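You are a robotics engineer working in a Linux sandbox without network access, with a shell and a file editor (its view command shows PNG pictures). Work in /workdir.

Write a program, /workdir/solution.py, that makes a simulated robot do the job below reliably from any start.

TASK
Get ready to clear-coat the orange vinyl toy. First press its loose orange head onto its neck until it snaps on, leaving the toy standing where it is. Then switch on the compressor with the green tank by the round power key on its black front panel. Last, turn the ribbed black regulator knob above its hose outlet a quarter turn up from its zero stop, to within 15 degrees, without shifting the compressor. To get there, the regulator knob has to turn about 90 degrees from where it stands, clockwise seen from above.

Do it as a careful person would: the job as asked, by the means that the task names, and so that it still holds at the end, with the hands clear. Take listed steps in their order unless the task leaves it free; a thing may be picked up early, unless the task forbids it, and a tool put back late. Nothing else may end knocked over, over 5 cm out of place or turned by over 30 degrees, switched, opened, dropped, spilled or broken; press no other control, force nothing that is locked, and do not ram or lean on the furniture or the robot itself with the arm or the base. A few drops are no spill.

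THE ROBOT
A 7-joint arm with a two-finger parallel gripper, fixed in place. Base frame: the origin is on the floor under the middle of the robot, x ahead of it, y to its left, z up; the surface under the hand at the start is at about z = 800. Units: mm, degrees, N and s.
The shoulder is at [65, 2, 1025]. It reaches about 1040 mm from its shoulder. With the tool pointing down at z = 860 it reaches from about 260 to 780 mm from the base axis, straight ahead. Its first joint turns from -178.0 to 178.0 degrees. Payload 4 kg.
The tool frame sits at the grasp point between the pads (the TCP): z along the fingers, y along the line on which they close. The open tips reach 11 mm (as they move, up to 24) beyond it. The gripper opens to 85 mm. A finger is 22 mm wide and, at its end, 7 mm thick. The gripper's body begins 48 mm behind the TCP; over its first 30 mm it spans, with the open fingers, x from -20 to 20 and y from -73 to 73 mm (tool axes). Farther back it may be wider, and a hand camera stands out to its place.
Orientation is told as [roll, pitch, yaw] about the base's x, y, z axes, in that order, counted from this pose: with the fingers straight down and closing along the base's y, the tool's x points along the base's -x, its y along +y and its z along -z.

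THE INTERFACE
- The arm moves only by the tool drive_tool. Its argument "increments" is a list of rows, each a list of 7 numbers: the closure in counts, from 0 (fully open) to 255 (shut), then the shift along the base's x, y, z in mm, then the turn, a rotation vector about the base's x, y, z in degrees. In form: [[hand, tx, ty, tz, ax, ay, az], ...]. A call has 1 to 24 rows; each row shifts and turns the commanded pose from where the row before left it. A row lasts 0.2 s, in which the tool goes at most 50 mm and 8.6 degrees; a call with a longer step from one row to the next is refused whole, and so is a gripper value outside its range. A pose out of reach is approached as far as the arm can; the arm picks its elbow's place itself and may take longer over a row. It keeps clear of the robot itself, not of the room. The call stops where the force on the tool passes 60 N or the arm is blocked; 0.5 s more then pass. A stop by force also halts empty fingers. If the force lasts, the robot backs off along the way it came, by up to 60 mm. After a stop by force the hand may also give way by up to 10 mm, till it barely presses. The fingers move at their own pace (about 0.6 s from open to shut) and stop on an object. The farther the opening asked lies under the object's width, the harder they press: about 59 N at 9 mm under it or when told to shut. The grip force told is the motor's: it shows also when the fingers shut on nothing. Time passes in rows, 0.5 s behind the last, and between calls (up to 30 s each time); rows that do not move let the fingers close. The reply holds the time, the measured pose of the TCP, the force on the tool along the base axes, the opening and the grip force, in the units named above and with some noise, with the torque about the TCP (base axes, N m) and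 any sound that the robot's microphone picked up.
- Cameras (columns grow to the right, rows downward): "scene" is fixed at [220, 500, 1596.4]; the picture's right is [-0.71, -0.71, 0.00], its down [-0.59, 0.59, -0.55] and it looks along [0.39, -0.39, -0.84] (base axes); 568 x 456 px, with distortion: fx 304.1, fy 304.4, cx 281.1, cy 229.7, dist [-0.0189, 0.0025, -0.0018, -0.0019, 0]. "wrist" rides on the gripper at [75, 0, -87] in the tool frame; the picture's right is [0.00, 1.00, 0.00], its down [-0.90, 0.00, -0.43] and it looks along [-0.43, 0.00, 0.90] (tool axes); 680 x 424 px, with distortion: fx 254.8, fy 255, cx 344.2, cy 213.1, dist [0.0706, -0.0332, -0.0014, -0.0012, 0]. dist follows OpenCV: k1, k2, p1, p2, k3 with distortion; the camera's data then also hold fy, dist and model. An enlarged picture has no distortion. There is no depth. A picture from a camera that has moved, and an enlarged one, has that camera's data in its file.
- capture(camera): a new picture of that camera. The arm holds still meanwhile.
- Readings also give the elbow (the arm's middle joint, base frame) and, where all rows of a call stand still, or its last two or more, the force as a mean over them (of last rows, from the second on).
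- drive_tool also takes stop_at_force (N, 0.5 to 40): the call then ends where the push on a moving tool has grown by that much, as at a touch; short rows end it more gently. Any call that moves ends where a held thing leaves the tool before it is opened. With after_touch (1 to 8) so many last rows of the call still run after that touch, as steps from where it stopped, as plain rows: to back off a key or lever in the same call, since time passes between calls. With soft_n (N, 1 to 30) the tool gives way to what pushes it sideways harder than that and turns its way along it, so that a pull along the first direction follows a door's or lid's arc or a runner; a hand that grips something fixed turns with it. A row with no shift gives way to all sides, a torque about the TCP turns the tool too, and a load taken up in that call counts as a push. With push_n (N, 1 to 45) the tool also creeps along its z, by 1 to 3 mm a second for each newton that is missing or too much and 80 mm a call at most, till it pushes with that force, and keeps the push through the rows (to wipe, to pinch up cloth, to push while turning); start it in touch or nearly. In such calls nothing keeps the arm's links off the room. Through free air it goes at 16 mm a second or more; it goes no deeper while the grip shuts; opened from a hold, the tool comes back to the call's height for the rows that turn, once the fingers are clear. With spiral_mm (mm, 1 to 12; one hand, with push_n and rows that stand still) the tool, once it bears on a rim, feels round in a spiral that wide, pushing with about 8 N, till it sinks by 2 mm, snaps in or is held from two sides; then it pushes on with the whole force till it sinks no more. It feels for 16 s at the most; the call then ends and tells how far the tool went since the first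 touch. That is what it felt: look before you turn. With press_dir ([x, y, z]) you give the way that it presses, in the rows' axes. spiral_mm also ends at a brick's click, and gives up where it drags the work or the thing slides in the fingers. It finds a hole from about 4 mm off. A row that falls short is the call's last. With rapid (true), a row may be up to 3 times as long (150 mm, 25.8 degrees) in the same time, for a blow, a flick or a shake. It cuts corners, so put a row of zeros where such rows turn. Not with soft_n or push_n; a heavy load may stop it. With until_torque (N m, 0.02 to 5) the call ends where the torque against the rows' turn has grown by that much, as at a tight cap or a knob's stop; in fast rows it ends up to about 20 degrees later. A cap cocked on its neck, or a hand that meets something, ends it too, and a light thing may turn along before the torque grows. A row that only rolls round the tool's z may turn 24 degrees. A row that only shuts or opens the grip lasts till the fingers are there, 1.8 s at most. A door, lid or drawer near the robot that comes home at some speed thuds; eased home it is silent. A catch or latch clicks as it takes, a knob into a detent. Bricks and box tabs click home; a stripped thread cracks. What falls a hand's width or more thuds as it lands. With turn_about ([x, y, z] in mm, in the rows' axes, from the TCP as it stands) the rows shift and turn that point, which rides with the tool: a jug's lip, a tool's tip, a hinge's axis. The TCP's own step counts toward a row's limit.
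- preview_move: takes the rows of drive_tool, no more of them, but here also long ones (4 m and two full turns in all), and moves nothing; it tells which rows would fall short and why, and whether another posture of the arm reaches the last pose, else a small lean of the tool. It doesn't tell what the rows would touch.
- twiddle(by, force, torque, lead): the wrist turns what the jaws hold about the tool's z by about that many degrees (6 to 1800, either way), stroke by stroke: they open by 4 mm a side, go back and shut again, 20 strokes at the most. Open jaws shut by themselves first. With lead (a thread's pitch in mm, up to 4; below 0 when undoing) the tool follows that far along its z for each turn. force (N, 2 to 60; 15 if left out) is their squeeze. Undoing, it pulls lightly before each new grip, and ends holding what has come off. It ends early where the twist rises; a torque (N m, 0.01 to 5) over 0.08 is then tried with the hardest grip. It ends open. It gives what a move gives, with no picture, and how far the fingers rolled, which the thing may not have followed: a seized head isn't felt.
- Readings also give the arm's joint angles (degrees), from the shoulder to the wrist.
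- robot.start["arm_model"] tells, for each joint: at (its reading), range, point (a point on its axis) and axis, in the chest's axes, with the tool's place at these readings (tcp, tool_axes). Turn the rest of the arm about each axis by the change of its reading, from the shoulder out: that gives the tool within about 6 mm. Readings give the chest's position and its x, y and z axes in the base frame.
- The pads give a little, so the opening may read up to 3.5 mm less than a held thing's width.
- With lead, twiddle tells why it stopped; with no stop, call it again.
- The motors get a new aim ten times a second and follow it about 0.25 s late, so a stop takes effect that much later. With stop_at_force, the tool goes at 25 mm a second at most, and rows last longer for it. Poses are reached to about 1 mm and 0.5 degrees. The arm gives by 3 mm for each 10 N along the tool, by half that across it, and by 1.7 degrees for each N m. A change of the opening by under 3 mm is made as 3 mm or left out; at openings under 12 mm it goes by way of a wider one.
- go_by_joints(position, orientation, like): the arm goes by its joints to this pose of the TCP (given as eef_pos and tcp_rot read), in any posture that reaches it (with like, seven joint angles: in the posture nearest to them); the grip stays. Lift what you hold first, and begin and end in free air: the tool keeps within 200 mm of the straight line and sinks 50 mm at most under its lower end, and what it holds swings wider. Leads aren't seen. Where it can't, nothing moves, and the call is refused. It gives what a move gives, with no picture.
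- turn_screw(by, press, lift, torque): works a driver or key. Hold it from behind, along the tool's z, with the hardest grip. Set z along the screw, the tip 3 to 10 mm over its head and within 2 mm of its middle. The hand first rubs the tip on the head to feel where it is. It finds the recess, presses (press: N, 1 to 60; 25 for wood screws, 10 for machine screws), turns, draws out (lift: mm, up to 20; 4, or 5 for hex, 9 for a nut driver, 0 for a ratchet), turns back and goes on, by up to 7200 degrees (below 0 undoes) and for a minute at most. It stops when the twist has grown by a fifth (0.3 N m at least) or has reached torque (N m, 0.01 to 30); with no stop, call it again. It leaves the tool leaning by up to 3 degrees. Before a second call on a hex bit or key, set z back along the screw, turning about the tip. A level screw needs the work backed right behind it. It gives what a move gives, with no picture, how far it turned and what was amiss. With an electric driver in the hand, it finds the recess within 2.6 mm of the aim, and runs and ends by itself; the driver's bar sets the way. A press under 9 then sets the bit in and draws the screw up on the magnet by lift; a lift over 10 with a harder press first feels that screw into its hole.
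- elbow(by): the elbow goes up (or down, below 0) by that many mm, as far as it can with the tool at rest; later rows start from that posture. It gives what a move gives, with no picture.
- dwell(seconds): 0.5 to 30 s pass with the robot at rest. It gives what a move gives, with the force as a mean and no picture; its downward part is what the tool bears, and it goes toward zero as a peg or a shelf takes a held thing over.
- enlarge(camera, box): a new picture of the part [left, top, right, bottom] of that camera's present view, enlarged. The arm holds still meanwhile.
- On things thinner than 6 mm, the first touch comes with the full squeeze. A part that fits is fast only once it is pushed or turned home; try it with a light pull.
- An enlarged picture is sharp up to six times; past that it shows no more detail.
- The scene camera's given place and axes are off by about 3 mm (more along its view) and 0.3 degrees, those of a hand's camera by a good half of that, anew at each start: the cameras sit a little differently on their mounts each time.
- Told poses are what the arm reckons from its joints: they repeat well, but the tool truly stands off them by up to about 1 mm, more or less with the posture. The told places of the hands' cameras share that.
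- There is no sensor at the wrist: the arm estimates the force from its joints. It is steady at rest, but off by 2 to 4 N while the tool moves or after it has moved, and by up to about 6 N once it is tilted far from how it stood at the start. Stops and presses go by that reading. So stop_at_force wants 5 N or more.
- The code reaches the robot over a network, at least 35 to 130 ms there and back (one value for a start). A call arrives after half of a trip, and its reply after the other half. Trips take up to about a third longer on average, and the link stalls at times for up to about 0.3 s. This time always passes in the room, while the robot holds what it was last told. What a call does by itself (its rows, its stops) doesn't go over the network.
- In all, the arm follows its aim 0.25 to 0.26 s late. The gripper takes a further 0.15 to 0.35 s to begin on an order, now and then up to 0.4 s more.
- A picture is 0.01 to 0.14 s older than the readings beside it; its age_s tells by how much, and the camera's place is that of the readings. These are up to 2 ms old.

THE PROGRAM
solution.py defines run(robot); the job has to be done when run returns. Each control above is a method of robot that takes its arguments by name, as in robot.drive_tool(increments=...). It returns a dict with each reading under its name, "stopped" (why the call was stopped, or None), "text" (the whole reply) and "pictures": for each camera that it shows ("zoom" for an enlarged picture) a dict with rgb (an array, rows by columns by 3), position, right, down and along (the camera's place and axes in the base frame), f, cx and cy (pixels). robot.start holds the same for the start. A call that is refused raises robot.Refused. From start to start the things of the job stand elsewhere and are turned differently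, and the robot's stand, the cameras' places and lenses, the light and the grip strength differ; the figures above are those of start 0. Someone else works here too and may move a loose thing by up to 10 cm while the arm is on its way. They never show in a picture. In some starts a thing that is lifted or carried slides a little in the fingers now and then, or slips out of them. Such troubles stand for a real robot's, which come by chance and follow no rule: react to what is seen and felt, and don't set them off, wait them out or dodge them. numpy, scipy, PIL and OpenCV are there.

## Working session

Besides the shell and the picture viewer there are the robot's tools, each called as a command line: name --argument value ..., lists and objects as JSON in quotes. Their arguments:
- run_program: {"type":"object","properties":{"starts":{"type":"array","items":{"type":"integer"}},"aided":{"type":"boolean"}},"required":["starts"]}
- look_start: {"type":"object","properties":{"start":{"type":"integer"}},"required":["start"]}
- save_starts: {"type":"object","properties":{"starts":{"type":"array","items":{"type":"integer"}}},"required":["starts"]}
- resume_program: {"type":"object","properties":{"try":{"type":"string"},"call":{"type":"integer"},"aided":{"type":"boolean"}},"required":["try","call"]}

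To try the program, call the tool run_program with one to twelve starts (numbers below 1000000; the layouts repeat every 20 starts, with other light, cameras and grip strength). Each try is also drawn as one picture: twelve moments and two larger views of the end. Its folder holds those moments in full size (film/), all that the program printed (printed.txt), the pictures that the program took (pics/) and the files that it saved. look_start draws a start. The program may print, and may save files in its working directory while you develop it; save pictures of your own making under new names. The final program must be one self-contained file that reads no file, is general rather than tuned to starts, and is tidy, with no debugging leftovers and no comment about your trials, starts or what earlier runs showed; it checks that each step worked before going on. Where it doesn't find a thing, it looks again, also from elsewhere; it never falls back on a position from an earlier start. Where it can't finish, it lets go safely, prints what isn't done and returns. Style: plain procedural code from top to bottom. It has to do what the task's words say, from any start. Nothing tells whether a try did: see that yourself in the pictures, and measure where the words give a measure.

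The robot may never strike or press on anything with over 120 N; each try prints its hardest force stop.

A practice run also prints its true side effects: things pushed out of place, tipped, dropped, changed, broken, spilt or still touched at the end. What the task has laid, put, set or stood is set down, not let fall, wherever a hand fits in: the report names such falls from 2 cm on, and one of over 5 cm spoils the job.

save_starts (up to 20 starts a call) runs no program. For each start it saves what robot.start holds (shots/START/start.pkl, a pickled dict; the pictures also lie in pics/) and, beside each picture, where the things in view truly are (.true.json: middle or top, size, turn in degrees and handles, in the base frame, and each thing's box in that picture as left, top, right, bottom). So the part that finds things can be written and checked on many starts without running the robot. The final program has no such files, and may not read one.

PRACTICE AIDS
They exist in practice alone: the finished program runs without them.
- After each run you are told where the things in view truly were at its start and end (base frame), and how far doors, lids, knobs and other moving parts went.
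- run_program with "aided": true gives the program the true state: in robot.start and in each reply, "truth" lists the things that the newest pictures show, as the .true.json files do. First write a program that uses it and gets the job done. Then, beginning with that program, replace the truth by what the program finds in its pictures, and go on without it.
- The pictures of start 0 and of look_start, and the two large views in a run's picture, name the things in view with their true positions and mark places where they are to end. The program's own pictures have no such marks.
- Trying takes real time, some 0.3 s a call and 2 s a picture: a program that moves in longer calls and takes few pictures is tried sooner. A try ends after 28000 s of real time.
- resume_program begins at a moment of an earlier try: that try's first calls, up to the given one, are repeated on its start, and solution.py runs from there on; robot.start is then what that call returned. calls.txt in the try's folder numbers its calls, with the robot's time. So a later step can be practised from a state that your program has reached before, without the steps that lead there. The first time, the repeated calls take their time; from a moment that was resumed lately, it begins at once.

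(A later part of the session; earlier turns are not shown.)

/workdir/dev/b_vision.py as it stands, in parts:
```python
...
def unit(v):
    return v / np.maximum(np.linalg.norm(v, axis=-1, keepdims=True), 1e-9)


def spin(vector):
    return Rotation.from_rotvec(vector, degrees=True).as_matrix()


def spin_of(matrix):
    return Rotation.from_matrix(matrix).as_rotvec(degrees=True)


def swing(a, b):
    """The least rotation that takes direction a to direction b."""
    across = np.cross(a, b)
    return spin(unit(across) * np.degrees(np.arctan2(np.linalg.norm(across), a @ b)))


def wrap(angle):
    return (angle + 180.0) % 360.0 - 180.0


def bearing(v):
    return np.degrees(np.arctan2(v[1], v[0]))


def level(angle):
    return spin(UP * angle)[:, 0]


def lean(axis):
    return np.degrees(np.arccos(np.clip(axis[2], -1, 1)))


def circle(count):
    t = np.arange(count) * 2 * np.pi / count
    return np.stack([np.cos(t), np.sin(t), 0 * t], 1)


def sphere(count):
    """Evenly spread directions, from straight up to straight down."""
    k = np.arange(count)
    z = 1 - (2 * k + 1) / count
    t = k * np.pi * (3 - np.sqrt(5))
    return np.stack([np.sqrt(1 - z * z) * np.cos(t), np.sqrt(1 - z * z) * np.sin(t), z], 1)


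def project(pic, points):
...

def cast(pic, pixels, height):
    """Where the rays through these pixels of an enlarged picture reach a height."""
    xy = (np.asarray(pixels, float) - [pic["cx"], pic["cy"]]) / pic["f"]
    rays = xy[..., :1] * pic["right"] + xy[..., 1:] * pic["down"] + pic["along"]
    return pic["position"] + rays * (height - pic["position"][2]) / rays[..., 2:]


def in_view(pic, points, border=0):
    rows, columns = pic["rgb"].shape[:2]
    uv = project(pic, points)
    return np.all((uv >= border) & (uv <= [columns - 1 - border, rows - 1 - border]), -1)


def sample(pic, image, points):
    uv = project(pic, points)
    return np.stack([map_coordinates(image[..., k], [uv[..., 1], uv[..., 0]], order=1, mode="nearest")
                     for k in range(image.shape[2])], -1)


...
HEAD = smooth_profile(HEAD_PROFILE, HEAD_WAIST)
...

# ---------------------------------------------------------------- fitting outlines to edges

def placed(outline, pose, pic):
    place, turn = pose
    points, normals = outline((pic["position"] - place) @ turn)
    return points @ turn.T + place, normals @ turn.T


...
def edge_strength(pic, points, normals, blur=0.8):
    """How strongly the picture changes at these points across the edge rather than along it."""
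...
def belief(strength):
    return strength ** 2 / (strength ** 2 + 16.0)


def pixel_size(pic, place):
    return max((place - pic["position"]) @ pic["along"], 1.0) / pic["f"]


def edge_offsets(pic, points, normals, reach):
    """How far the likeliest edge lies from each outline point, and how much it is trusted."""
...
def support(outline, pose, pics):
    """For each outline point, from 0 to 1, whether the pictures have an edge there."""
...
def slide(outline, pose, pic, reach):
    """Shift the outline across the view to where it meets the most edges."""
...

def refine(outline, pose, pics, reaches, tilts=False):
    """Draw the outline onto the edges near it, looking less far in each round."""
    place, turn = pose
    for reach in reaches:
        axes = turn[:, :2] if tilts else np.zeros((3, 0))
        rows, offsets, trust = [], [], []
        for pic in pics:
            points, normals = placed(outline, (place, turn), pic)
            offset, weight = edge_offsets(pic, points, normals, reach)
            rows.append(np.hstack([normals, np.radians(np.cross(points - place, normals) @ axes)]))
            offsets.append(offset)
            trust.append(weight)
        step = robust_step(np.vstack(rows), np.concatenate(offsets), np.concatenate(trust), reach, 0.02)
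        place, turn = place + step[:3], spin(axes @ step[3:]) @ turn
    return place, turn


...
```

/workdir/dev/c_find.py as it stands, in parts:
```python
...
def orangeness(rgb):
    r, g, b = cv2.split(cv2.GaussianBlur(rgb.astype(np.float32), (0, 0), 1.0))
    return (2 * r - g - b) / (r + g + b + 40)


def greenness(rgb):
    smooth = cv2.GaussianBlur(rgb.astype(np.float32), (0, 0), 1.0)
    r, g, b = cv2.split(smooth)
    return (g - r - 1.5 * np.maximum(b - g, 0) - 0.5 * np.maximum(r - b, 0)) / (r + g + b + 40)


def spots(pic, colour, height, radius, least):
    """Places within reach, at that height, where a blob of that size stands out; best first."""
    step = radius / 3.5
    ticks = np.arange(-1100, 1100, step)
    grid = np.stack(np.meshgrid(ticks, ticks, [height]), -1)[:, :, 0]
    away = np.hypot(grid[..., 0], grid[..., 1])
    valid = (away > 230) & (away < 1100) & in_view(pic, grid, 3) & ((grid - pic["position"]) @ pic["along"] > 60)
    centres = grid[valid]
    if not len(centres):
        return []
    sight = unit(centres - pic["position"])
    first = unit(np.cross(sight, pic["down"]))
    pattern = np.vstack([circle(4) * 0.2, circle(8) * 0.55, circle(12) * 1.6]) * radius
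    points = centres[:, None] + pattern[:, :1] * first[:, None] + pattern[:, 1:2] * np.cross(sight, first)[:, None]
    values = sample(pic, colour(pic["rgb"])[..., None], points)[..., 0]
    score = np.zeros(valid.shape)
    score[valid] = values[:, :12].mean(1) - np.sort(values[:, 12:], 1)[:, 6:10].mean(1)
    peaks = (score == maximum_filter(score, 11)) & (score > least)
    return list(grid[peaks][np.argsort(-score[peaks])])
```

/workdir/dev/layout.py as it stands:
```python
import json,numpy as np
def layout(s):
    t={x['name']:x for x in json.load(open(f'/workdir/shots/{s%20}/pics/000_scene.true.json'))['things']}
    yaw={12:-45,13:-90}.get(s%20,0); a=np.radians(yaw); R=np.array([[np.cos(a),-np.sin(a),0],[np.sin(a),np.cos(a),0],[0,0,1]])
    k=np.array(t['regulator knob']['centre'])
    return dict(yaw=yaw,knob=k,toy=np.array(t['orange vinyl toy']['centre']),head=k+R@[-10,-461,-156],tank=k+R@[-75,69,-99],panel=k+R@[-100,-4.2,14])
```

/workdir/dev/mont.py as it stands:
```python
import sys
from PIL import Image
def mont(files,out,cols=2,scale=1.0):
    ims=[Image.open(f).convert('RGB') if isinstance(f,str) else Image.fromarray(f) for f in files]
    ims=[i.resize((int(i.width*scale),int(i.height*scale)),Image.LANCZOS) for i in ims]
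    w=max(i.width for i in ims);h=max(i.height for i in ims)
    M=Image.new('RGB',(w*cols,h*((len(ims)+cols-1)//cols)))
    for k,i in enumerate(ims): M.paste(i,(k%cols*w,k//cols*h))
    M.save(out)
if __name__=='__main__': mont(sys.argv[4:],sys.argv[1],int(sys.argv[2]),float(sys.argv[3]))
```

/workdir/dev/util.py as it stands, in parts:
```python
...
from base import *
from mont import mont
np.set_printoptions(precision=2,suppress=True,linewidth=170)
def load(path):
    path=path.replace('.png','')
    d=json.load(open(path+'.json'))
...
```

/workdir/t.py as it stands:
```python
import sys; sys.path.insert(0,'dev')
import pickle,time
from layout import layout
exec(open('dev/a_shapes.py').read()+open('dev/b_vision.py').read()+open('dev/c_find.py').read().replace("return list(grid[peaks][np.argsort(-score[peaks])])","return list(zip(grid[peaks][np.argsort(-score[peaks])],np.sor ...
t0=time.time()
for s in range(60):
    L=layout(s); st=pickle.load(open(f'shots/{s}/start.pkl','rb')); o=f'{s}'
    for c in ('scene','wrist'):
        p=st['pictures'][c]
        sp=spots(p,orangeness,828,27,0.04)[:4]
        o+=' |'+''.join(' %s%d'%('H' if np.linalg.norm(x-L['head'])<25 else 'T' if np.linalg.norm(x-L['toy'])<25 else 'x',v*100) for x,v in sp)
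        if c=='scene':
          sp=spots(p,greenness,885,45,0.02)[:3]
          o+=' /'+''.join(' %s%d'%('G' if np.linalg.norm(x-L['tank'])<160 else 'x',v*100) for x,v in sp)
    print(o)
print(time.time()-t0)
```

```bash
cd /workdir; python3 - <<'EOF'
s=open('dev/c_find.py').read()
s=s.replace("""    values = sample(pic, colour(pic["rgb"])[..., None], points)[..., 0]
""","""    image = colour(pic["rgb"])
    values = sample(pic, image[..., None], points)[..., 0]
    around = np.maximum(np.sort(values[:, 12:], 1)[:, 6:10].mean(1), np.percentile(image, 93))
""").replace("values[:, :12].mean(1) - np.sort(values[:, 12:], 1)[:, 6:10].mean(1)","np.sort(values[:, :12], 1)[:, 3:].mean(1) - around")
open('dev/c_find.py','w').write(s)
s=open('t.py').read()
s=s.replace("885,45","885,60").replace("print(o)","print(o,end='\\n' if s%2 else '   ##  ')").replace("0.04)[:4]","0.04)[:3]")
s+="""
from mont import mont
mont([f'shots/{s}/pics/000_wrist.png' for s in (17,23,36,43,46,9,10,12,16,29,44,49)],'m.png',4,0.55)
"""
open('t.py','w').write(s)
EOF
python3 t.py
```

```text
0 | H43 T43 x21 / x10 G9 x6 | T46 H39 x39   ##  1 | T47 H44 x19 / x9 x4 G4 | T50 H43 x32
2 | T35 H31 x13 / G9 x7 | T36 x34 x14   ##  3 | T44 H35 x28 / G10 G10 x6 | H44 T41 x33
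4 | x36 x28 x20 / G11 x8 x4 | x44 x25 x14   ##  5 | T37 x32 H30 / G10 x7 x3 | T57 x42 x26
6 | H44 T41 x21 / x10 G8 x4 | x42 T41 H36   ##  7 | H44 T43 x18 / x9 G6 x4 | T51 H42 x36
8 | T44 H42 x21 / x10 x5 G5 | T50 H42 x13   ##  9 | x35 H30 x25 / G11 x7 x7 | T49 x41 x34
10 | T36 H21 x16 / G7 x6 x5 | T43 H42 x36   ##  11 | T43 H43 x18 / x11 G6 x4 | T47 H36
12 | T36 H33 x30 / G11 x11 | T41 H41 x32   ##  13 | T41 H40 x21 / x9 G8 x4 | H42 T42 x31
14 | T44 H31 x30 / G11 x7 x2 | x42 x41 H37   ##  15 | T28 x27 x20 / G10 x6 x3 | T55 H41 x36
16 | T49 H37 x26 / G11 G8 x7 | H42 T41 x33   ##  17 | x37 x24 x18 / G11 x6 x4 | x52 H39 x15
18 | T51 H43 x20 / x10 G9 x8 | T39 x38 H34   ##  19 | T43 H35 x19 / G10 x7 | T46 H30 x13
20 | H43 T41 x19 / x9 G8 x6 | T46 x43 H35   ##  21 | x43 x34 x28 / G11 x5 | H40 x39 T37
22 | H41 T38 x18 / x9 x7 x6 | x41 x40 H35   ##  23 | T36 H35 x31 / G11 x9 | x13 x13 x11
24 | x36 H29 x14 / G11 x6 x5 | x40 x40 H37   ##  25 | x42 H37 x29 / G11 G10 x7 | T56 H44 x32
26 | T42 H41 x20 / x10 G5 x4 | x42 T40 x32   ##  27 | T40 x35 x27 / G11 G10 x6 | T52 H44 x24
28 | T46 H41 x21 / x11 G5 x4 | T51 x43 x14   ##  29 | x35 x32 x22 / G10 x7 x2 | x36 H35 x35
30 | T42 H36 x29 / G11 x10 x2 | T45 x26 x15   ##  31 | T42 H42 x18 / x9 G6 x5 | T51 H44 x12
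32 | T38 H34 x28 / G10 x9 x2 | T42 H39 x34   ##  33 | T35 H35 x35 / G10 G10 x5 | x47 H41 x32
34 | T41 H28 x24 / G10 x7 x3 | x49 H43 x12   ##  35 | T48 H41 x22 / x10 x6 x6 | T53 x41 H40
36 | T40 H29 x14 / G11 x7 x3 | x51 x28 x15   ##  37 | H45 T42 x19 / G10 x7 x3 | T44 H41 x36
38 | T36 H33 x30 / G11 x8 x2 | T48 x41 x12   ##  39 | H43 T38 x19 / G10 x10 x2 | T46 H40 x38
40 | x34 H24 x22 / G10 x7 x5 | T49 x39 x14   ##  41 | T48 H35 x33 / G10 x8 x2 | T42 H42 x38
42 | H42 T38 x18 / x9 G4 G4 | T42 x38 H38   ##  43 | T44 H41 x18 / x8 x5 x5 | x26 x13 x13
44 | x39 x34 x31 / G11 G10 x7 | x45 x40 H31   ##  45 | T35 H31 x10 / G10 x5 | T53 x34 x13
46 | T43 H42 x23 / x10 G4 G4 | H32   ##  47 | T47 H44 x20 / x8 G6 x4 | T52 H44 x33
48 | T44 H37 x28 / G10 G9 x5 | T50 H42 x37   ##  49 | T35 H27 x17 / G10 x6 x3 | T45 x39 H34
50 | T47 H42 x14 / x9 x4 G3 | T44 H42 x29   ##  51 | T43 H34 x27 / G11 G10 x6 | T48 H41 x37
52 | T36 H33 x26 / G11 x9 x2 | T43 H39 x35   ##  53 | H40 T40 x22 / G10 x10 x5 | T46 x40 H33
54 | T44 H32 x19 / G11 x7 x4 | x44 H41 x14   ##  55 | x33 T33 H31 / G10 x7 x3 | T54 x43 x12
56 | T38 H26 x22 / G10 x6 x2 | x46 x26 x15   ##  57 | H44 T41 x18 / x8 G6 x4 | T43 H42 x37
58 | T46 H42 x21 / x8 G4 x3 | T47 H43 x32   ##  59 | T46 H33 x30 / G11 x8 x4 | T46 H45 x32
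9.506042242050171
```

View /workdir/m.png

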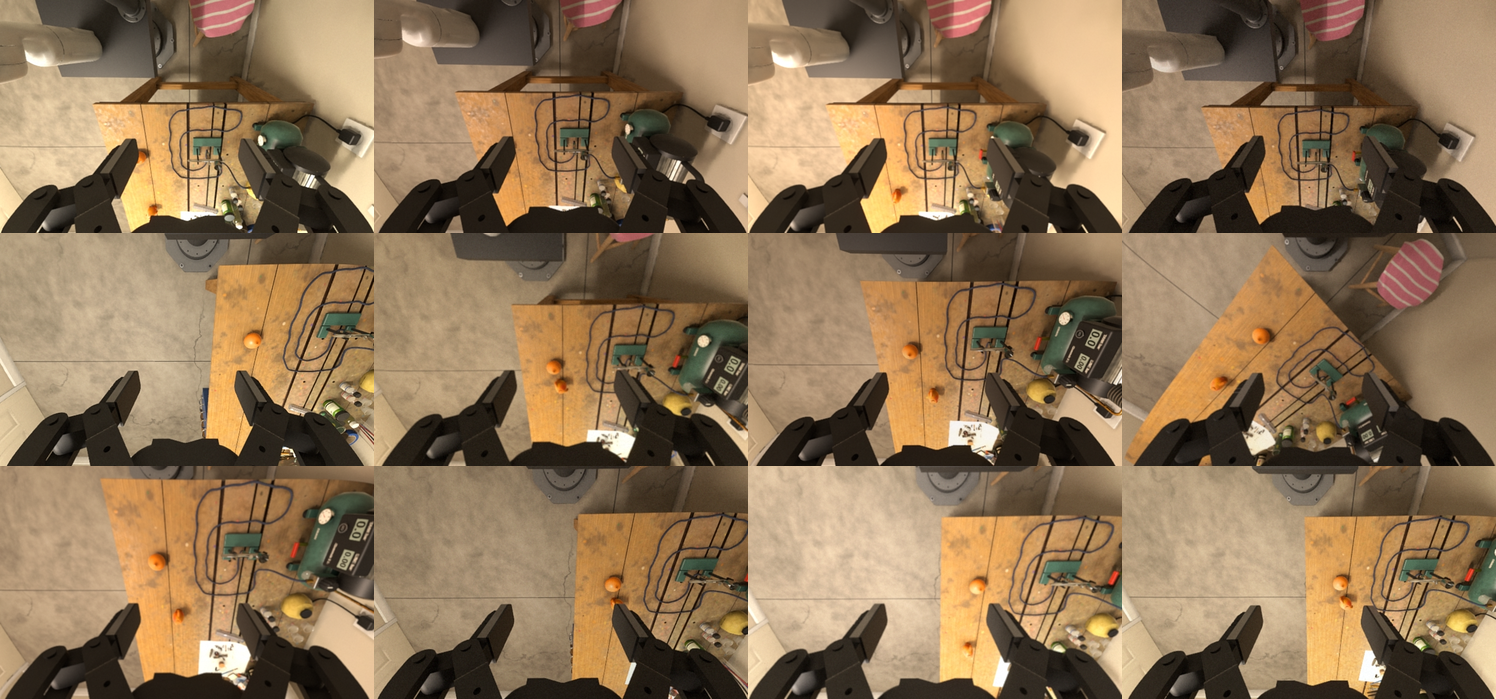

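```bash
cd /workdir; python3 - <<'EOF'
s=open('dev/c_find.py').read()
s=s.replace("return (2 * r - g - b) / (r + g + b + 40)","return (2 * r - g - b - 2 * np.maximum(r - 3 * g + 2 * b, 0)) / (r + g + b + 40)")
s=s.replace("np.sort(values[:, :12], 1)[:, 3:].mean(1) - around","values[:, :12].mean(1) - around")
s=s.replace("""    smooth = cv2.GaussianBlur(rgb.astype(np.float32), (0, 0), 1.0)
    r, g, b = cv2.split(smooth)
""","""    r, g, b = cv2.split(cv2.GaussianBlur(rgb.astype(np.float32), (0, 0), 1.0))
""")
s+='''

def at_height(pic, place, height):
    """Whether a fitted place lies at that height, as nearly as its distance lets one tell."""
    return abs(place[2] - height) < 8 + 0.03 * np.linalg.norm(place - pic["position"])


def fit_toy(pic, near):
    """The middle of the neck's top, if the headless toy stands near that place."""
    pose = np.array([near[0], near[1], BENCH_Z + NECK_HEIGHT]), np.eye(3)
    pose = refine(toy_outline, slide(toy_outline, pose, pic, 20), [pic], REACHES)
    seen, neck = support(toy_outline, pose, [pic]).mean(), support(neck_outline, pose, [pic]).mean()
    debug("toy", pose, seen, neck)
    if seen > 0.45 and neck > 0.3 and at_height(pic, pose[0], BENCH_Z + NECK_HEIGHT):
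        return pose[0]
    return None


def aim_tip(pose, pic):
    """Swing the head's axis, by up to 30 degrees, to where the picture shows its tip."""
    place, turn = pose
    points, normals = placed(tip_outline, pose, pic)
    if len(points) < 10:
        return pose
    axes = sphere(100000)[:7000] @ turn.T
    shifts = (axes - turn[:, 2]) * HEAD[-1, 0]
    strength, _ = edge_strength(pic, points + shifts[:, None], normals, 0.2 / pixel_size(pic, place))
    return place, swing(turn[:, 2], axes[belief(strength).sum(1).argmax()]) @ turn


def fit_head(pic, guess):
    """The head's pose (middle of its waist, z to its tip), if it is near the guess."""
    pose = refine(bulb_outline, slide(bulb_outline, guess, pic, 20), [pic], REACHES[:3])
    pose = refine(head_outline, aim_tip(pose, pic), [pic], REACHES[2:], (0, 1))
    bulb, tip = support(bulb_outline, pose, [pic]).mean(), support(tip_outline, pose, [pic]).mean()
    debug("head", pose, bulb, tip)
    return pose if bulb > 0.55 and tip > 0.35 else None


def fit_tumbled_head(pics, near):
    """The head's pose from pictures taken from different sides, whichever way it points."""
    def merit(pose):
        return (support(head_outline, pose, pics) - 0.5).sum()

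    poses = [slide(bulb_outline, (near, swing(UP, axis)), pics[0], 12) for axis in sphere(40)]
    poses = sorted((refine(head_outline, p, pics, (6, 4, 2.5, 1.5), (0, 1)) for p in poses), key=merit)
    pose = max((refine(head_outline, p, pics, REACHES, (0, 1)) for p in poses[-6:]), key=merit)
    seen = support(head_outline, pose, pics).mean()
    debug("tumbled", pose, seen)
    return pose if seen > 0.55 else None


def fit_panel(pic, guess):
    """The compressor's pose from its two displays, if they are near the guess."""
    pose = refine(panel_outline, slide(panel_outline, guess, pic, 10), [pic], (3, 3) + REACHES, (2,))
    seen = support(panel_outline, pose, [pic]).mean()
    debug("panel", pose, seen)
    return pose if seen > 0.75 and at_height(pic, pose[0], BENCH_Z + PANEL_HEIGHT) else None


def search_panel(pic, near, reach):
    """Try places and headings for two light windows in a dark upright plate, then fit the best."""
    light = [[x + dx, 0, z] for x in DISPLAY_X for dx in (-16, -6, 6, 16) for z in (-7, 7)]
    dark = [[x + dx, 0, -16] for x in DISPLAY_X for dx in (-16, -6, 6, 16)]
    dark += [[x, 0, z] for x in (-55, -6, 6, 55) for z in (-7, 7)] + [[0, 0, 18], [-10, 0, -32]]
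    model = np.array(light + dark, float)
    wanted = np.repeat([1.0, 0.0], [len(light), len(dark)])
    wanted = unit(wanted - wanted.mean())
    blur = 1.5 / pixel_size(pic, near)
    image = np.log(cv2.GaussianBlur(pic["rgb"][..., 1].astype(np.float32), (0, 0), blur) + 20)[..., None]
    ticks = np.arange(-reach, reach, 4.0)
    grid = np.stack(np.meshgrid(near[0] + ticks, near[1] + ticks, [BENCH_Z + PANEL_HEIGHT]), -1).reshape(-1, 3)
    guesses = []
    for offset in range(-70, 71, 7):
        turn = spin(UP * (bearing(near - pic["position"]) - 90 + offset))
        values = sample(pic, image, grid[:, None] + model @ turn.T)[..., 0]
        match = values @ wanted / np.sqrt(len(model) * (values.var(1) + 0.04))
        guesses.append((match.max(), grid[match.argmax()], turn))
    for _, place, turn in sorted(guesses, key=lambda g: -g[0])[:8]:
        pose = fit_panel(pic, (place, turn))
        if pose is not None:
            return pose
    return None


def tank_reading(pic, panel):
    """The ink on the tank's pressure display, seen square on."""
    x, z = np.meshgrid(np.arange(-18, 18, 0.25), np.arange(-9.5, 9.5, 0.25))
    points = np.stack([x + DISPLAY_X[0], 0 * x, z], -1) @ panel[1].T + panel[0]
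    shade = sample(pic, pic["rgb"].astype(np.float32), points)[..., 1]
    return shade < np.percentile(shade, [5, 90]).mean()


def readings_differ(a, b):
    return cv2.erode((a ^ b).astype(np.uint8), np.ones((4, 4), np.uint8)).sum() > 40


def pointer_bearing(pic, knob):
    """Where the white line on the knob's top points, or None."""
    image = cv2.GaussianBlur(pic["rgb"].astype(np.float32).mean(2), (0, 0), 0.6 / pixel_size(pic, knob))[..., None]
    out = circle(360)[:, None, None]
    across = np.cross(UP, out)
    line = knob + across * np.arange(-2.5, 2.6, 0.25)[:, None, None] + out * np.arange(4.0, 12.1, 1.0)[:, None]
    left, middle, right = (sample(pic, image, line + across * side)[..., 0] for side in (-2.6, 0, 2.6))
    ridge = (middle - np.maximum(left, right)).mean(2)
    best = np.unravel_index(ridge.argmax(), ridge.shape)
    debug("pointer", None, best[0], best[1] / 4 - 2.5, ridge[best], ridge[best] / middle[best].mean())
    return float(best[0]) if ridge[best] > max(8, 0.15 * middle[best].mean()) else None
'''
open('dev/c_find.py','w').write(s)
s=open('dev/b_vision.py').read()
s=s.replace('''def refine(outline, pose, pics, reaches, tilts=False):
    """Draw the outline onto the edges near it, looking less far in each round."""''','''def refine(outline, pose, pics, reaches, free_axes=()):
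    """Shift the outline, and turn it about those of its axes, onto the edges near it."""''')
s=s.replace("axes = turn[:, :2] if tilts else np.zeros((3, 0))","axes = turn[:, list(free_axes)]")
s=s.replace("""            offset, weight = edge_offsets(pic, points, normals, reach)""","""            offset, weight = edge_offsets(pic, points, normals, reach)""")
s=s.replace("""fitting outlines to edges

""","""fitting outlines to edges

REACHES = (3.0, 2.0, 1.5, 1.0, 0.7, 0.6)


""")
i=s.index('def cast('); j=s.index('def in_view'); s=s[:i]+s[j:]
open('dev/b_vision.py','w').write(s)
EOF
cat > dev/d_arm.py <<'EOF'


# ---------------------------------------------------------------- the arm and its cameras

FINGERS_DOWN = np.diag([-1.0, 1.0, -1.0])
OPEN, SHUT = 0, 255
JOINT_STIFFNESS = np.array([700, 700, 700, 700, 300, 300, 300]) * 1000.0


def connect(robot):
    """What the program keeps about the robot: its build, last readings and commanded pose."""
    start = robot.start
    arm = {"robot": robot, "model": start["arm_model"], "grip": OPEN, "sounds": "",
           "scene": start["pictures"]["scene"], "wrist": start["pictures"]["wrist"]}
    take_in(arm, start)
    arm["aim"] = arm["first"] = arm["pose"]
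    joints = np.array(arm["model"]["point"])
    arm["shoulder"] = np.array([joints[0, 0], joints[0, 1], joints[1, 2]]) + start["chest position"]
    arm["hand length"] = np.linalg.norm(joints[5] - arm["model"]["tcp"])
    arm["camera error"] = np.zeros(3)
    return arm


def take_in(arm, reply):
    turn = Rotation.from_euler("xyz", reply["tcp_rot"], degrees=True).as_matrix() @ FINGERS_DOWN
    arm["pose"] = np.array(reply["eef_pos"], float), turn
    arm["force"] = np.array(reply.get("mean force", reply["ft_force"]), float)
    arm["width"] = reply["gripper_width"]
    arm["joints"] = reply["joint angles"]
    arm["sounds"] += str(reply.get("heard", ""))
    debug_reply(reply)
    return reply


def hand(heading, tilt):
    """The tool tilted from straight down toward a heading, with its camera on that side."""
    return Rotation.from_euler("ZYZ", [heading, -tilt, 180], degrees=True).as_matrix() @ FINGERS_DOWN


def hand_heading(turn):
    return bearing(turn[:, 1]) + 90


def hand_tilt(turn):
    return np.degrees(np.arctan2(turn[:, 2] @ level(hand_heading(turn)), -turn[2, 2]))


def outward(arm, place):
    return bearing(place - arm["shoulder"])


def reachable(arm, place, turn):
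    """Whether the elbow is neither folded up nor stretched out at this pose."""
    return 270 < np.linalg.norm(place - turn[:, 2] * arm["hand length"] - arm["shoulder"]) < 718


def drive(arm, poses, **options):
    """Lead the tool through these poses, one a row. False if it was stopped or fell short."""
    for first in range(0, len(poses), 24):
        rows = []
        for place, turn in poses[first:first + 24]:
            step = np.r_[place - arm["aim"][0], spin_of(turn @ arm["aim"][1].T)]
            rows.append([arm["grip"]] + step.round(3).tolist())
            arm["aim"] = place, turn
        reply = take_in(arm, arm["robot"].drive_tool(increments=rows, **options))
        if reply["stopped"] or "out of reach" in reply["text"]:
            arm["aim"] = arm["pose"]
            return False
    return True


def move(arm, place, turn=None, pace=30.0, turn_pace=6.0, pivot=np.zeros(3), **options):
    """Go to a pose and come to rest; the pivot, a point of the tool, goes straight."""
    from_place, from_turn = arm["aim"]
    turn = from_turn if turn is None else turn
    shift = place + turn @ pivot - from_place - from_turn @ pivot
    twist = spin_of(turn @ from_turn.T)
    count = int(max(np.linalg.norm(shift) / pace, np.linalg.norm(twist) / turn_pace)) + 1
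    poses = []
    for part in np.r_[(np.arange(count) + 0.5) / count, 1, 1, 1]:
        now = spin(twist * part) @ from_turn
        poses.append((from_place + from_turn @ pivot + shift * part - now @ pivot, now))
    return drive(arm, poses, **options)


def settle(arm, place):
    """Take out what the arm still stands off from a place."""
    for _ in range(3):
        error = place - arm["pose"][0]
        if np.linalg.norm(error[:2]) < 0.5:
            break
        move(arm, arm["aim"][0] + 0.7 * error)


def set_grip(arm, counts):
    arm["grip"] = counts
    drive(arm, [arm["aim"]] * 2)


def rise(arm, height):
    """Go up to that height, if lower; near the end of the arm's reach, up and back."""
    place, turn = arm["aim"]
    if place[2] < height - 1:
        target = np.array([place[0], place[1], height])
        nearer = [target - level(outward(arm, place)) * back for back in range(0, 200, 10)]
        move(arm, next((p for p in nearer if reachable(arm, p, turn)), target))


def swing_to(arm, place, turn):
    """Go through free air to a pose with the elbow up and the wrist unwound."""
    heading = outward(arm, place)
    like = [heading, 15, 0, 110, 0, 30, np.clip(wrap(hand_heading(turn) - heading), -170, 170)]
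    angles = Rotation.from_matrix(turn @ FINGERS_DOWN).as_euler("xyz", degrees=True)
    try:
        reply = arm["robot"].go_by_joints(position=place.tolist(), orientation=angles.tolist(),
                                          like=[float(a) for a in like])
    except arm["robot"].Refused:
        debug("refused", None)
        return False
    take_in(arm, reply)
    arrived = not reply["stopped"] and np.linalg.norm(arm["pose"][0] - place) < 5
    arm["aim"] = (place, turn) if arrived else arm["pose"]
    return arrived


def go_to_lookout(arm, heading):
    """Stand high and near the base, with the hand camera overlooking the bench."""
    rise(arm, BENCH_Z + 220)
    for distance, height, tilt in ((380, 350, 50), (350, 420, 35), (320, 420, 10)):
        place = arm["shoulder"] * [1, 1, 0] + level(heading) * distance + UP * (BENCH_Z + height)
        if swing_to(arm, place, hand(heading, tilt)):
            return True
    return False


def give_way(arm, force):
    """The shift and turn of the commanded pose by which a blocked tool pushes with that force."""
    model = arm["model"]
    turn, shift, axes, points = np.eye(3), np.zeros(3), [], []
    for at, point, axis, angle in zip(model["at"], np.array(model["point"]), np.array(model["axis"]), arm["joints"]):
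        axes.append(turn @ axis)
        points.append(turn @ point + shift)
        joint = spin(axis * (angle - at))
        turn, shift = turn @ joint, shift + turn @ (point - joint @ point)
    levers = np.cross(axes, turn @ model["tcp"] + shift - np.array(points))
    angles = levers @ force / JOINT_STIFFNESS
    return angles @ levers, np.degrees(angles @ np.array(axes))


def press(arm, touch, way, sound, most, depth):
    """Push on from a place of touch, ever harder and without straying sideways, till that sound
    is heard; then take the load off. It gives up past a force or past a depth."""
    arm["sounds"] = ""
    resting = arm["force"]
    move(arm, arm["aim"][0] + way * ((touch - arm["pose"][0]) @ way), pace=1.5)
    for _ in range(30):
        past = arm["pose"][0] - touch
        if sound in arm["sounds"] or (resting - arm["force"]) @ way > most or past @ way > depth:
            break
        shift, twist = give_way(arm, way * 3.5)
        shift -= 0.7 * (past - way * (past @ way))
        place, turn = arm["aim"]
        if not drive(arm, [(place + shift * part, spin(twist * part) @ turn) for part in (0.33, 0.67, 1, 1, 1)]):
            break
    move(arm, *arm["pose"], pace=4.0)
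    return sound in arm["sounds"]


def picture(arm, camera):
    return take_in(arm, arm["robot"].capture(camera=camera))["pictures"][camera]


def hand_camera(arm, pose):
    """The hand camera's data with the tool at that pose."""
    change = pose[1] @ arm["first"][1].T
    moved = {name: change @ arm["wrist"][name] for name in ("right", "down", "along")}
    return {**arm["wrist"], **moved, "position": pose[0] + change @ (arm["wrist"]["position"] - arm["first"][0])}


def close_up(arm, place, radius, camera="wrist"):
    """An enlarged picture of what lies within that radius of a place."""
    view = hand_camera(arm, arm["pose"]) if camera == "wrist" else arm["scene"]
    size = np.array(view["rgb"].shape[1::-1])
    ring = project(view, place + circle(16) @ swing(UP, unit(view["position"] - place)).T * radius)
    span = size * np.clip((np.ptp(ring, axis=0) / size).max(), 1 / 7, 1)
    corner = np.clip((ring.min(0) + ring.max(0) - span) / 2, 0, size - span)
    box = [int(round(v)) for v in np.r_[corner, corner + span]]
    pic = take_in(arm, arm["robot"].enlarge(camera=camera, box=box))["pictures"]["zoom"]
    if camera == "wrist":
        pic["position"] = pic["position"] + arm["pose"][1] @ arm["camera error"]
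    return pic


def look_around(arm, heading):
    """Pictures of the bench, as (camera, picture), from one standpoint after another."""
    for offset in (0, -35, 35, -75, 75):
        if abs(heading + offset) < 150:
            go_to_lookout(arm, heading + offset)
            for camera in ("wrist", "scene"):
                yield camera, picture(arm, camera)
EOF
cat > dev/e_toy.py <<'EOF'


# ---------------------------------------------------------------- step 1: the head onto the neck

PAD_DEPTH = 2.0
TRAVEL_Z = BENCH_Z + 110
HOVER = 10.0


def resting_head(arm, near, camera="wrist", any_way=False):
    """The pose of the head if it lies on the bench near that place."""
    near = np.array([near[0], near[1], BENCH_Z + HEAD_WAIST])
    pic = close_up(arm, near + UP * 5, 55, camera)
    return head_on_bench(pic, near, any_way)


def head_on_bench(pic, near, any_way):
    head = fit_head(pic, (near, np.eye(3)))
    if head is not None and lean(head[1][:, 2]) < 10:
        head = refine(head_outline, (head[0], np.eye(3)), [pic], REACHES[2:])
    else:
        head = fit_tumbled_head([pic], near) if any_way else None
    return head if head is not None and at_height(pic, head[0], near[2]) else None


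def onto_height(pic, place, height):
    """The place moved along the line of sight to a height."""
    sight = place - pic["position"]
    return place + sight * (height - place[2]) / sight[2]


def find_parts(arm, heading):
    """The head's pose and the neck's place, roughly."""
    head = neck = None
    for camera, wide in look_around(arm, heading):
        for spot in spots(wide, orangeness, BENCH_Z + 28, 27, 0.05)[:5]:
            known = [p for p in (head and head[0], neck) if p is not None]
            if any(np.linalg.norm((spot - p)[:2]) < 35 for p in known):
                continue
            pic = close_up(arm, spot, 60, camera)
            found = fit_toy(pic, spot)
            if found is not None:
                neck = onto_height(pic, found, BENCH_Z + NECK_HEIGHT)
            elif head is None:
                head = head_on_bench(pic, onto_height(pic, spot, BENCH_Z + HEAD_WAIST), True)
                head = head and (onto_height(pic, head[0], BENCH_Z + HEAD_WAIST), head[1])
            if head is not None and neck is not None:
                return head, neck
    raise RuntimeError("found no " + ("loose head on the bench" if head is None else "standing toy"))


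def room_by_toy(place, turn, neck):
    """The gap between the toy and the low parts of the open hand at this pose."""
    parts = np.array([[0, 50, 0], [0, -50, 0], [0, 62, -40], [0, -62, -40], [-42, 0, -72], [80, 0, -95]])
    parts = parts @ turn.T + place
    above = np.maximum(parts[:, 2] - neck[2] + 20, 0)
    return np.hypot(np.linalg.norm((parts - neck)[:, :2], axis=1), above).min() - 54


def grasp_place(head, turn):
    return head[0] - turn[:, 2] * PAD_DEPTH


def plan_grasp(arm, head, neck):
    """How to turn the hand to take the head by its waist."""
    axis = head[1][:, 2]
    options = []
    if lean(axis) < 10:
        for tilt in range(0, 51, 5):
            seats = reachable(arm, neck + UP * (HEAD_WAIST + HOVER), hand(outward(arm, neck), tilt - 3))
            options += [(abs(tilt - 30) + 0.2 * abs(side) + 100 * (not seats), hand(outward(arm, head[0]) + side, tilt))
                        for side in range(-90, 91, 10)]
    else:
        options = [(abs(tilt + lean(axis) - 30), hand(bearing(axis), tilt)) for tilt in range(-45, 51, 5)]
    rated = []
    for cost, turn in options:
        place = grasp_place(head, turn)
        if reachable(arm, place, turn) and reachable(arm, place * [1, 1, 0] + UP * TRAVEL_Z, turn):
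            rated.append((cost + 3 * max(0, 15 - room_by_toy(place, turn, neck)), turn))
    if not rated:
        raise RuntimeError("the head is out of reach")
    return min(rated, key=lambda option: option[0])[1]


def go_over(arm, place, turn):
    """Bring the empty hand over a place on the bench."""
    target = place * [1, 1, 0] + UP * TRAVEL_Z
    if np.linalg.norm(spin_of(turn @ arm["aim"][1].T)) > 70:
        rise(arm, TRAVEL_Z + 80)
        swing_to(arm, target + UP * 80 - level(outward(arm, place)) * 30, turn)
    rise(arm, TRAVEL_Z)
    return move(arm, target, turn)


def holds_head(arm):
    return arm["grip"] == SHUT and HEAD_WIDTH - 20 < arm["width"] < HEAD_WIDTH + 3


def pick_up_head(arm, head, neck):
    """Take the head, looking on the way down whether it still lies there. Gives its pose in the hand."""
    turn = plan_grasp(arm, head, neck)
    if not go_over(arm, head[0], turn):
        return None
    for height in (45, 0):
        head = resting_head(arm, head[0])
        if head is None:
            return None
        guard = {} if height else {"stop_at_force": 8}
        if not move(arm, grasp_place(head, turn) + UP * height, turn, pace=15.0, **guard):
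            return None
    head = resting_head(arm, head[0])
    if head is None or np.linalg.norm(grasp_place(head, turn) - arm["pose"][0]) > 6:
        return None
    set_grip(arm, SHUT)
    if not holds_head(arm):
        set_grip(arm, OPEN)
        return None
    return in_hand(arm, head)


def in_hand(arm, pose):
    place, turn = arm["pose"]
    return (pose[0] - place) @ turn, turn.T @ pose[1]


def held_head(arm, held):
    """The head's pose in the hand, seen anew."""
    place, turn = arm["pose"]
    guess = place + turn @ held[0], turn @ held[1]
    head = fit_head(close_up(arm, guess[0], 44), guess)
    return head and in_hand(arm, head)


def holding_pose(held, foot, heading):
    """The tool's pose at which the held head stands upright with its foot on that place."""
    turn = hand(heading, 30)
    turn = swing(turn @ held[1][:, 2], UP) @ turn
    return foot + UP * HEAD_WAIST - turn @ held[0], turn


def seat_head(arm, held, neck):
    """Carry the head to the toy and press it on. Head and neck are both seen by the hand camera at
    the same turn of the hand, so that the error of its mount drops out."""
    for _ in range(4):
        heading = outward(arm, neck)
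        place, turn = holding_pose(held, neck + UP * (HOVER + 8) - level(heading) * 72, heading)
        rise(arm, place[2])
        if not (holds_head(arm) and move(arm, place, turn) and holds_head(arm)):
            return None
        neck = fit_toy(close_up(arm, neck - UP * 25, 50), neck)
        if neck is None:
            return None
        for _ in range(4):
            held = held_head(arm, held)
            if held is None or not holds_head(arm):
                return None
            place, turn = holding_pose(held, neck + UP * HOVER, heading)
            debug("held", held, *(place - arm["pose"][0]))
            if np.linalg.norm((place - arm["pose"][0])[:2]) < 0.9:
                break
            move(arm, place, turn, pace=20.0)
            settle(arm, place)
        if press(arm, place - UP * HOVER, -UP, "snap", 35, 6):
            return neck
    return None


def fit_head_on_toy(arm):
    heading = outward(arm, arm["pose"][0])
    for _ in range(8):
        head, neck = find_parts(arm, heading)
        heading = outward(arm, (head[0] + neck) / 2)
        held = pick_up_head(arm, head, neck)
        if held is None:
            continue
        neck = seat_head(arm, held, neck)
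        if neck is None:
            if holds_head(arm):
                raise RuntimeError("could not seat")
            set_grip(arm, OPEN)
            continue
        set_grip(arm, OPEN)
        place, turn = arm["aim"]
        move(arm, place - turn[:, 2] * 80, pace=15.0)
        top = neck + UP * HEAD_WAIST
        head = fit_head(close_up(arm, top, 55), (top, np.eye(3)))
        if head is not None and np.linalg.norm(head[0] - top) < 10 and lean(head[1][:, 2]) < 10:
            return
    raise RuntimeError("the head did not snap on")
EOF
cat > dev/f_comp.py <<'EOF'


# ---------------------------------------------------------------- step 2: the power key

FINGERTIP_EDGE = np.array([10.0, 0.0, 24.0])


def facing(panel):
    """The heading that looks straight at the compressor's front."""
    return bearing(panel[1][:, 1])


def look_from(arm, target, turn, distance):
    """Move so that the hand camera looks at a target from that distance."""
    view = hand_camera(arm, (np.zeros(3), turn))
    return move(arm, target - view["position"] - view["along"] * distance, turn)


def find_compressor(arm):
    """The rough pose of the panel above a green tank."""
    for _, wide in look_around(arm, outward(arm, arm["pose"][0])):
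        for spot in spots(wide, greenness, BENCH_Z + TANK_HEIGHT, 55, 0.02)[:3]:
            go_to_lookout(arm, outward(arm, spot))
            near = spot + UP * (PANEL_HEIGHT - TANK_HEIGHT)
            panel = search_panel(close_up(arm, near, 140), near, 180)
            if panel is not None:
                return panel
    raise RuntimeError("found no compressor")


def survey_compressor(arm):
    """The compressor's pose from three sides, which also tells the error of the camera's mount."""
    panel = find_compressor(arm)
    before = panel[0] - panel[1][:, 1] * 200 + UP * 110
    move(arm, before, hand(outward(arm, before), 80))
    places, turns, headings = [], [], []
    for side, tilt in ((-20, 58), (20, 62), (0, 88)):
        look_from(arm, panel[0], hand(facing(panel) + side, tilt), 210)
        pic = close_up(arm, panel[0], 60)
        seen = fit_panel(pic, panel) or search_panel(pic, panel[0], 50)
        if seen is not None:
            panel = seen
            places.append(panel[0])
            turns.append(arm["pose"][1])
            headings.append(panel[1][:, 0])
    if len(places) < 2:
        raise RuntimeError("could not see the compressor's panel from close by")
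    rows = [np.hstack([np.eye(3), -turn]) for turn in turns] + [np.eye(6)[3:] * 0.1]
    solution = np.linalg.lstsq(np.vstack(rows), np.concatenate(places + [np.zeros(3)]), rcond=None)[0]
    arm["camera error"] = solution[3:]
    debug("survey", None, *solution)
    return solution[:3], spin(UP * bearing(np.mean(headings, 0)))


def tank_fills(arm, panel):
    """Whether the tank's pressure display changes within a few seconds; None if it can't be read."""
    readings = []
    for _ in range(4):
        pic = close_up(arm, panel[0], 55)
        seen = fit_panel(pic, panel)
        if seen is not None:
            readings.append(tank_reading(pic, seen))
            if readings_differ(readings[0], readings[-1]):
                return True
        take_in(arm, arm["robot"].dwell(seconds=1.5))
    return False if len(readings) > 1 else None


def switch_on(arm, panel):
    inward = panel[1][:, 1]
    turn = hand(facing(panel), 70)
    touch = panel[0] + panel[1] @ KEY_FACE - turn @ FINGERTIP_EDGE
    arm["grip"] = SHUT
    move(arm, touch - inward * 50, turn, pace=20.0)
    for most in (15, 25, 40):
        if not move(arm, touch - inward * 6, turn, pace=10.0):
            break
        settle(arm, touch - inward * 6)
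        clicked = press(arm, touch, inward, "click", most, 5)
        move(arm, touch - inward * 50, turn, pace=15.0)
        fills = tank_fills(arm, panel)
        if fills or (fills is None and clicked):
            return
    raise RuntimeError("the compressor did not start")


# ---------------------------------------------------------------- step 3: the regulator knob

KNOB_TURN = 90.0
KNOB_OPEN, KNOB_SHUT = 112, 183
KNOB_IN_HAND = np.array([0.0, 0.0, 15.0])
KNOB_TILT = 62.0
STROKE, STROKE_MIDDLE = 32.0, 6.0


def knob_pose(panel, side):
    """The tool's pose round the knob, coming from that far to the side of straight ahead."""
    turn = hand(facing(panel) + side, KNOB_TILT)
    return panel[0] + panel[1] @ KNOB_TOP - UP * 8 - turn @ KNOB_IN_HAND, turn


def read_knob(arm, panel):
    """The bearing of the knob's pointer, seen from where the hand is or else from farther back."""
    top = panel[0] + panel[1] @ KNOB_TOP
    place, turn = arm["aim"]
    pointer = pointer_bearing(close_up(arm, top, 28), top)
    for back in (30, 70):
        if pointer is None:
            move(arm, place - turn[:, 2] * back, pace=15.0)
            pointer = pointer_bearing(close_up(arm, top, 28), top)
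            move(arm, place, pace=15.0)
    if pointer is None:
        raise RuntimeError("could not see the knob's pointer")
    return pointer


def turn_regulator(arm, panel):
    """Turn the knob in short strokes, as the panel beside it leaves room for, going by its pointer."""
    place, turn = knob_pose(panel, STROKE_MIDDLE + STROKE / 2)
    arm["grip"] = KNOB_OPEN
    move(arm, arm["aim"][0] - panel[1][:, 1] * 20 + UP * 50)
    move(arm, place - turn[:, 2] * 70, turn)
    if not move(arm, place, turn, pace=10.0, stop_at_force=10):
        raise RuntimeError("could not get the fingers round the knob")
    zero = read_knob(arm, panel)
    missing = KNOB_TURN
    for _ in range(9):
        stroke = np.clip(missing + 1.5 * np.sign(missing), -STROKE, STROKE)
        move(arm, *knob_pose(panel, STROKE_MIDDLE + stroke / 2), pivot=KNOB_IN_HAND)
        set_grip(arm, KNOB_SHUT)
        move(arm, *knob_pose(panel, STROKE_MIDDLE - stroke / 2), turn_pace=3.0, pivot=KNOB_IN_HAND, until_torque=2.0)
        set_grip(arm, KNOB_OPEN)
        missing = KNOB_TURN - wrap(zero - read_knob(arm, panel))
        if abs(missing) <= 4:
            break
    back_off(arm)
    missing = KNOB_TURN - wrap(zero - read_knob(arm, panel))
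    if abs(missing) > 12:
        raise RuntimeError(f"the knob stands at {KNOB_TURN - missing:.0f} degrees")


# ---------------------------------------------------------------- the job

def back_off(arm):
    place, turn = arm["aim"]
    move(arm, place - turn[:, 2] * 70, pace=15.0)


def run(robot):
    arm = connect(robot)
    to_do = ["snap the head on", "switch the compressor on", "turn the regulator knob"]
    try:
        fit_head_on_toy(arm)
        to_do.pop(0)
        panel = survey_compressor(arm)
        switch_on(arm, panel)
        to_do.pop(0)
        turn_regulator(arm, panel)
        print("Done: the head is on, the compressor runs and the regulator is a quarter turn up.")
    except (RuntimeError, robot.Refused) as trouble:
        print(f"Not done: {', '.join(to_do)} ({trouble}).")
    back_off(arm)
EOF
cat > dev/z_debug.py <<'EOF'


_LOG = open("log.txt", "w")
_N = [0]
def debug(tag, pose, *values):
    text = "" if pose is None else f"{np.round(pose[0], 1)} lean {lean(pose[1][:, 2]):.1f}@{bearing(pose[1][:, 2]):.0f} yaw {bearing(pose[1][:, 0]):.1f}"
    print("#", tag, text, " ".join(f"{v:.2f}" for v in values), file=_LOG, flush=True)
def debug_reply(r):
    import sys
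    f = sys._getframe(2); names = []
    while f and f.f_code.co_name not in ("run", "<module>"):
        names.append(f.f_code.co_name); f = f.f_back
    extra = [l for l in r["text"].split("\n") if l.startswith(("heard", "out of", "stopped"))]
    if r["pictures"]:
        print(_N[0], r["t"], "PIC", "<".join(names[:3]), r["gripper_width"], extra or "", file=_LOG, flush=True)
    else:
        print(_N[0], r["t"], "<".join(n for n in names[:4] if n != "drive"), r["eef_pos"], r["tcp_rot"], "F", np.round(r.get("mean force", r["ft_force"]), 1), "w", r["gripper_width"], r["gripper_force"], "q", np.int32(r["joint angles"]), extra or "", file=_LOG, flush=True)
    _N[0] += 1
EOF
cat > build.py <<'EOF'
import sys,re
src=''.join(open(f'dev/{n}.py').read() for n in ('a_shapes','b_vision','c_find','d_arm','e_toy','f_comp'))
if 'final' in sys.argv: src=re.sub(r'^ *debug(_reply)?\(.*\n','',src,flags=re.M)
else: src+=open('dev/z_debug.py').read()
for a in sys.argv[1:]:
    if a.endswith('.py'): src+=open(a).read()
open('solution.py','w').write(src); compile(src,'solution.py','exec'); print(src.count('\n'),'lines')
EOF
python3 build.py
```

```text
1013 lines
```

run_program --starts '[9]'

```text
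start 9: the program crashed; ended at 8 s after 2 calls; force stops 0; side effects: none; picture: runs/012_start9/film.png
truly, at the start (base frame, mm): orange vinyl toy middle [630.0, 208.0, 831.0], turned -125.0 degrees; compressor power key middle [419.0, 636.0, 965.0], slid to -0.0 (shut 0.0, open 2.0); regulator knob middle [550.0, 641.0, 984.0], turned to 0.0 degrees (shut 0.0, open 280.0)
truly, at the end (base frame, mm): orange vinyl toy middle [630.0, 208.0, 831.0], turned -125.0 degrees; compressor power key middle [419.0, 636.0, 965.0], slid to -0.0 (shut 0.0, open 2.0); regulator knob middle [550.0, 641.0, 984.0], turned to 0.0 degrees (shut 0.0, open 280.0); spray trigger middle [500.0, 475.0, 897.0], slid to -0.0 (shut 0.0, open 3.0); whole airbrush middle [500.0, 464.0, 877.0], turned 0.0 degrees; orange toy head middle [540.0, 180.0, 828.0], turned 0.0 degrees; air hose middle [502.0, 445.0, 813.0]; airbrush stand middle [490.0, 475.0, 846.0], turned 0.0 degrees
truly, parts that move: compressor power key slides from 0 (shut) to 2 (open) mm: -0 at the start, -0 to -0 on the way, -0 at the end; regulator knob turns from 0 (shut) to 280 (open) degrees: 0 at the start, 0 to 0 on the way, 0 at the end; spray trigger slides from 0 (shut) to 3 (open) mm: -0 at the start, -0 to -0 on the way, -0 at the end
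Traceback (most recent call last):
  File "solution.py", line 986, in run
    fit_head_on_toy(arm)
    ~~~~~~~~~~~~~~~^^^^^
  File "solution.py", line 815, in fit_head_on_toy
    head, neck = find_parts(arm, heading)
                 ~~~~~~~~~~^^^^^^^^^^^^^^
  File "solution.py", line 679, in find_parts
    for camera, wide in look_around(arm, heading):
                        ~~~~~~~~~~~^^^^^^^^^^^^^^
  File "solution.py", line 644, in look_around
    yield camera, picture(arm, camera)
                  ~~~~~~~^^^^^^^^^^^^^
  File "solution.py", line 614, in picture
    return take_in(arm, arm["robot"].capture(camera=camera))["pictures"][camera]
           ~~~~~~~^^^^^^^^^^^^^^^^^^^^^^^^^^^^^^^^^^^^^^^^^^
  File "solution.py", line 469, in take_in
    turn = Rotation.from_euler("xyz", reply["tcp_rot"], degrees=True).as_matrix() @ FINGERS_DOWN
                                      ~~~~~^^^^^^^^^^^
KeyError: 'tcp_rot'
```

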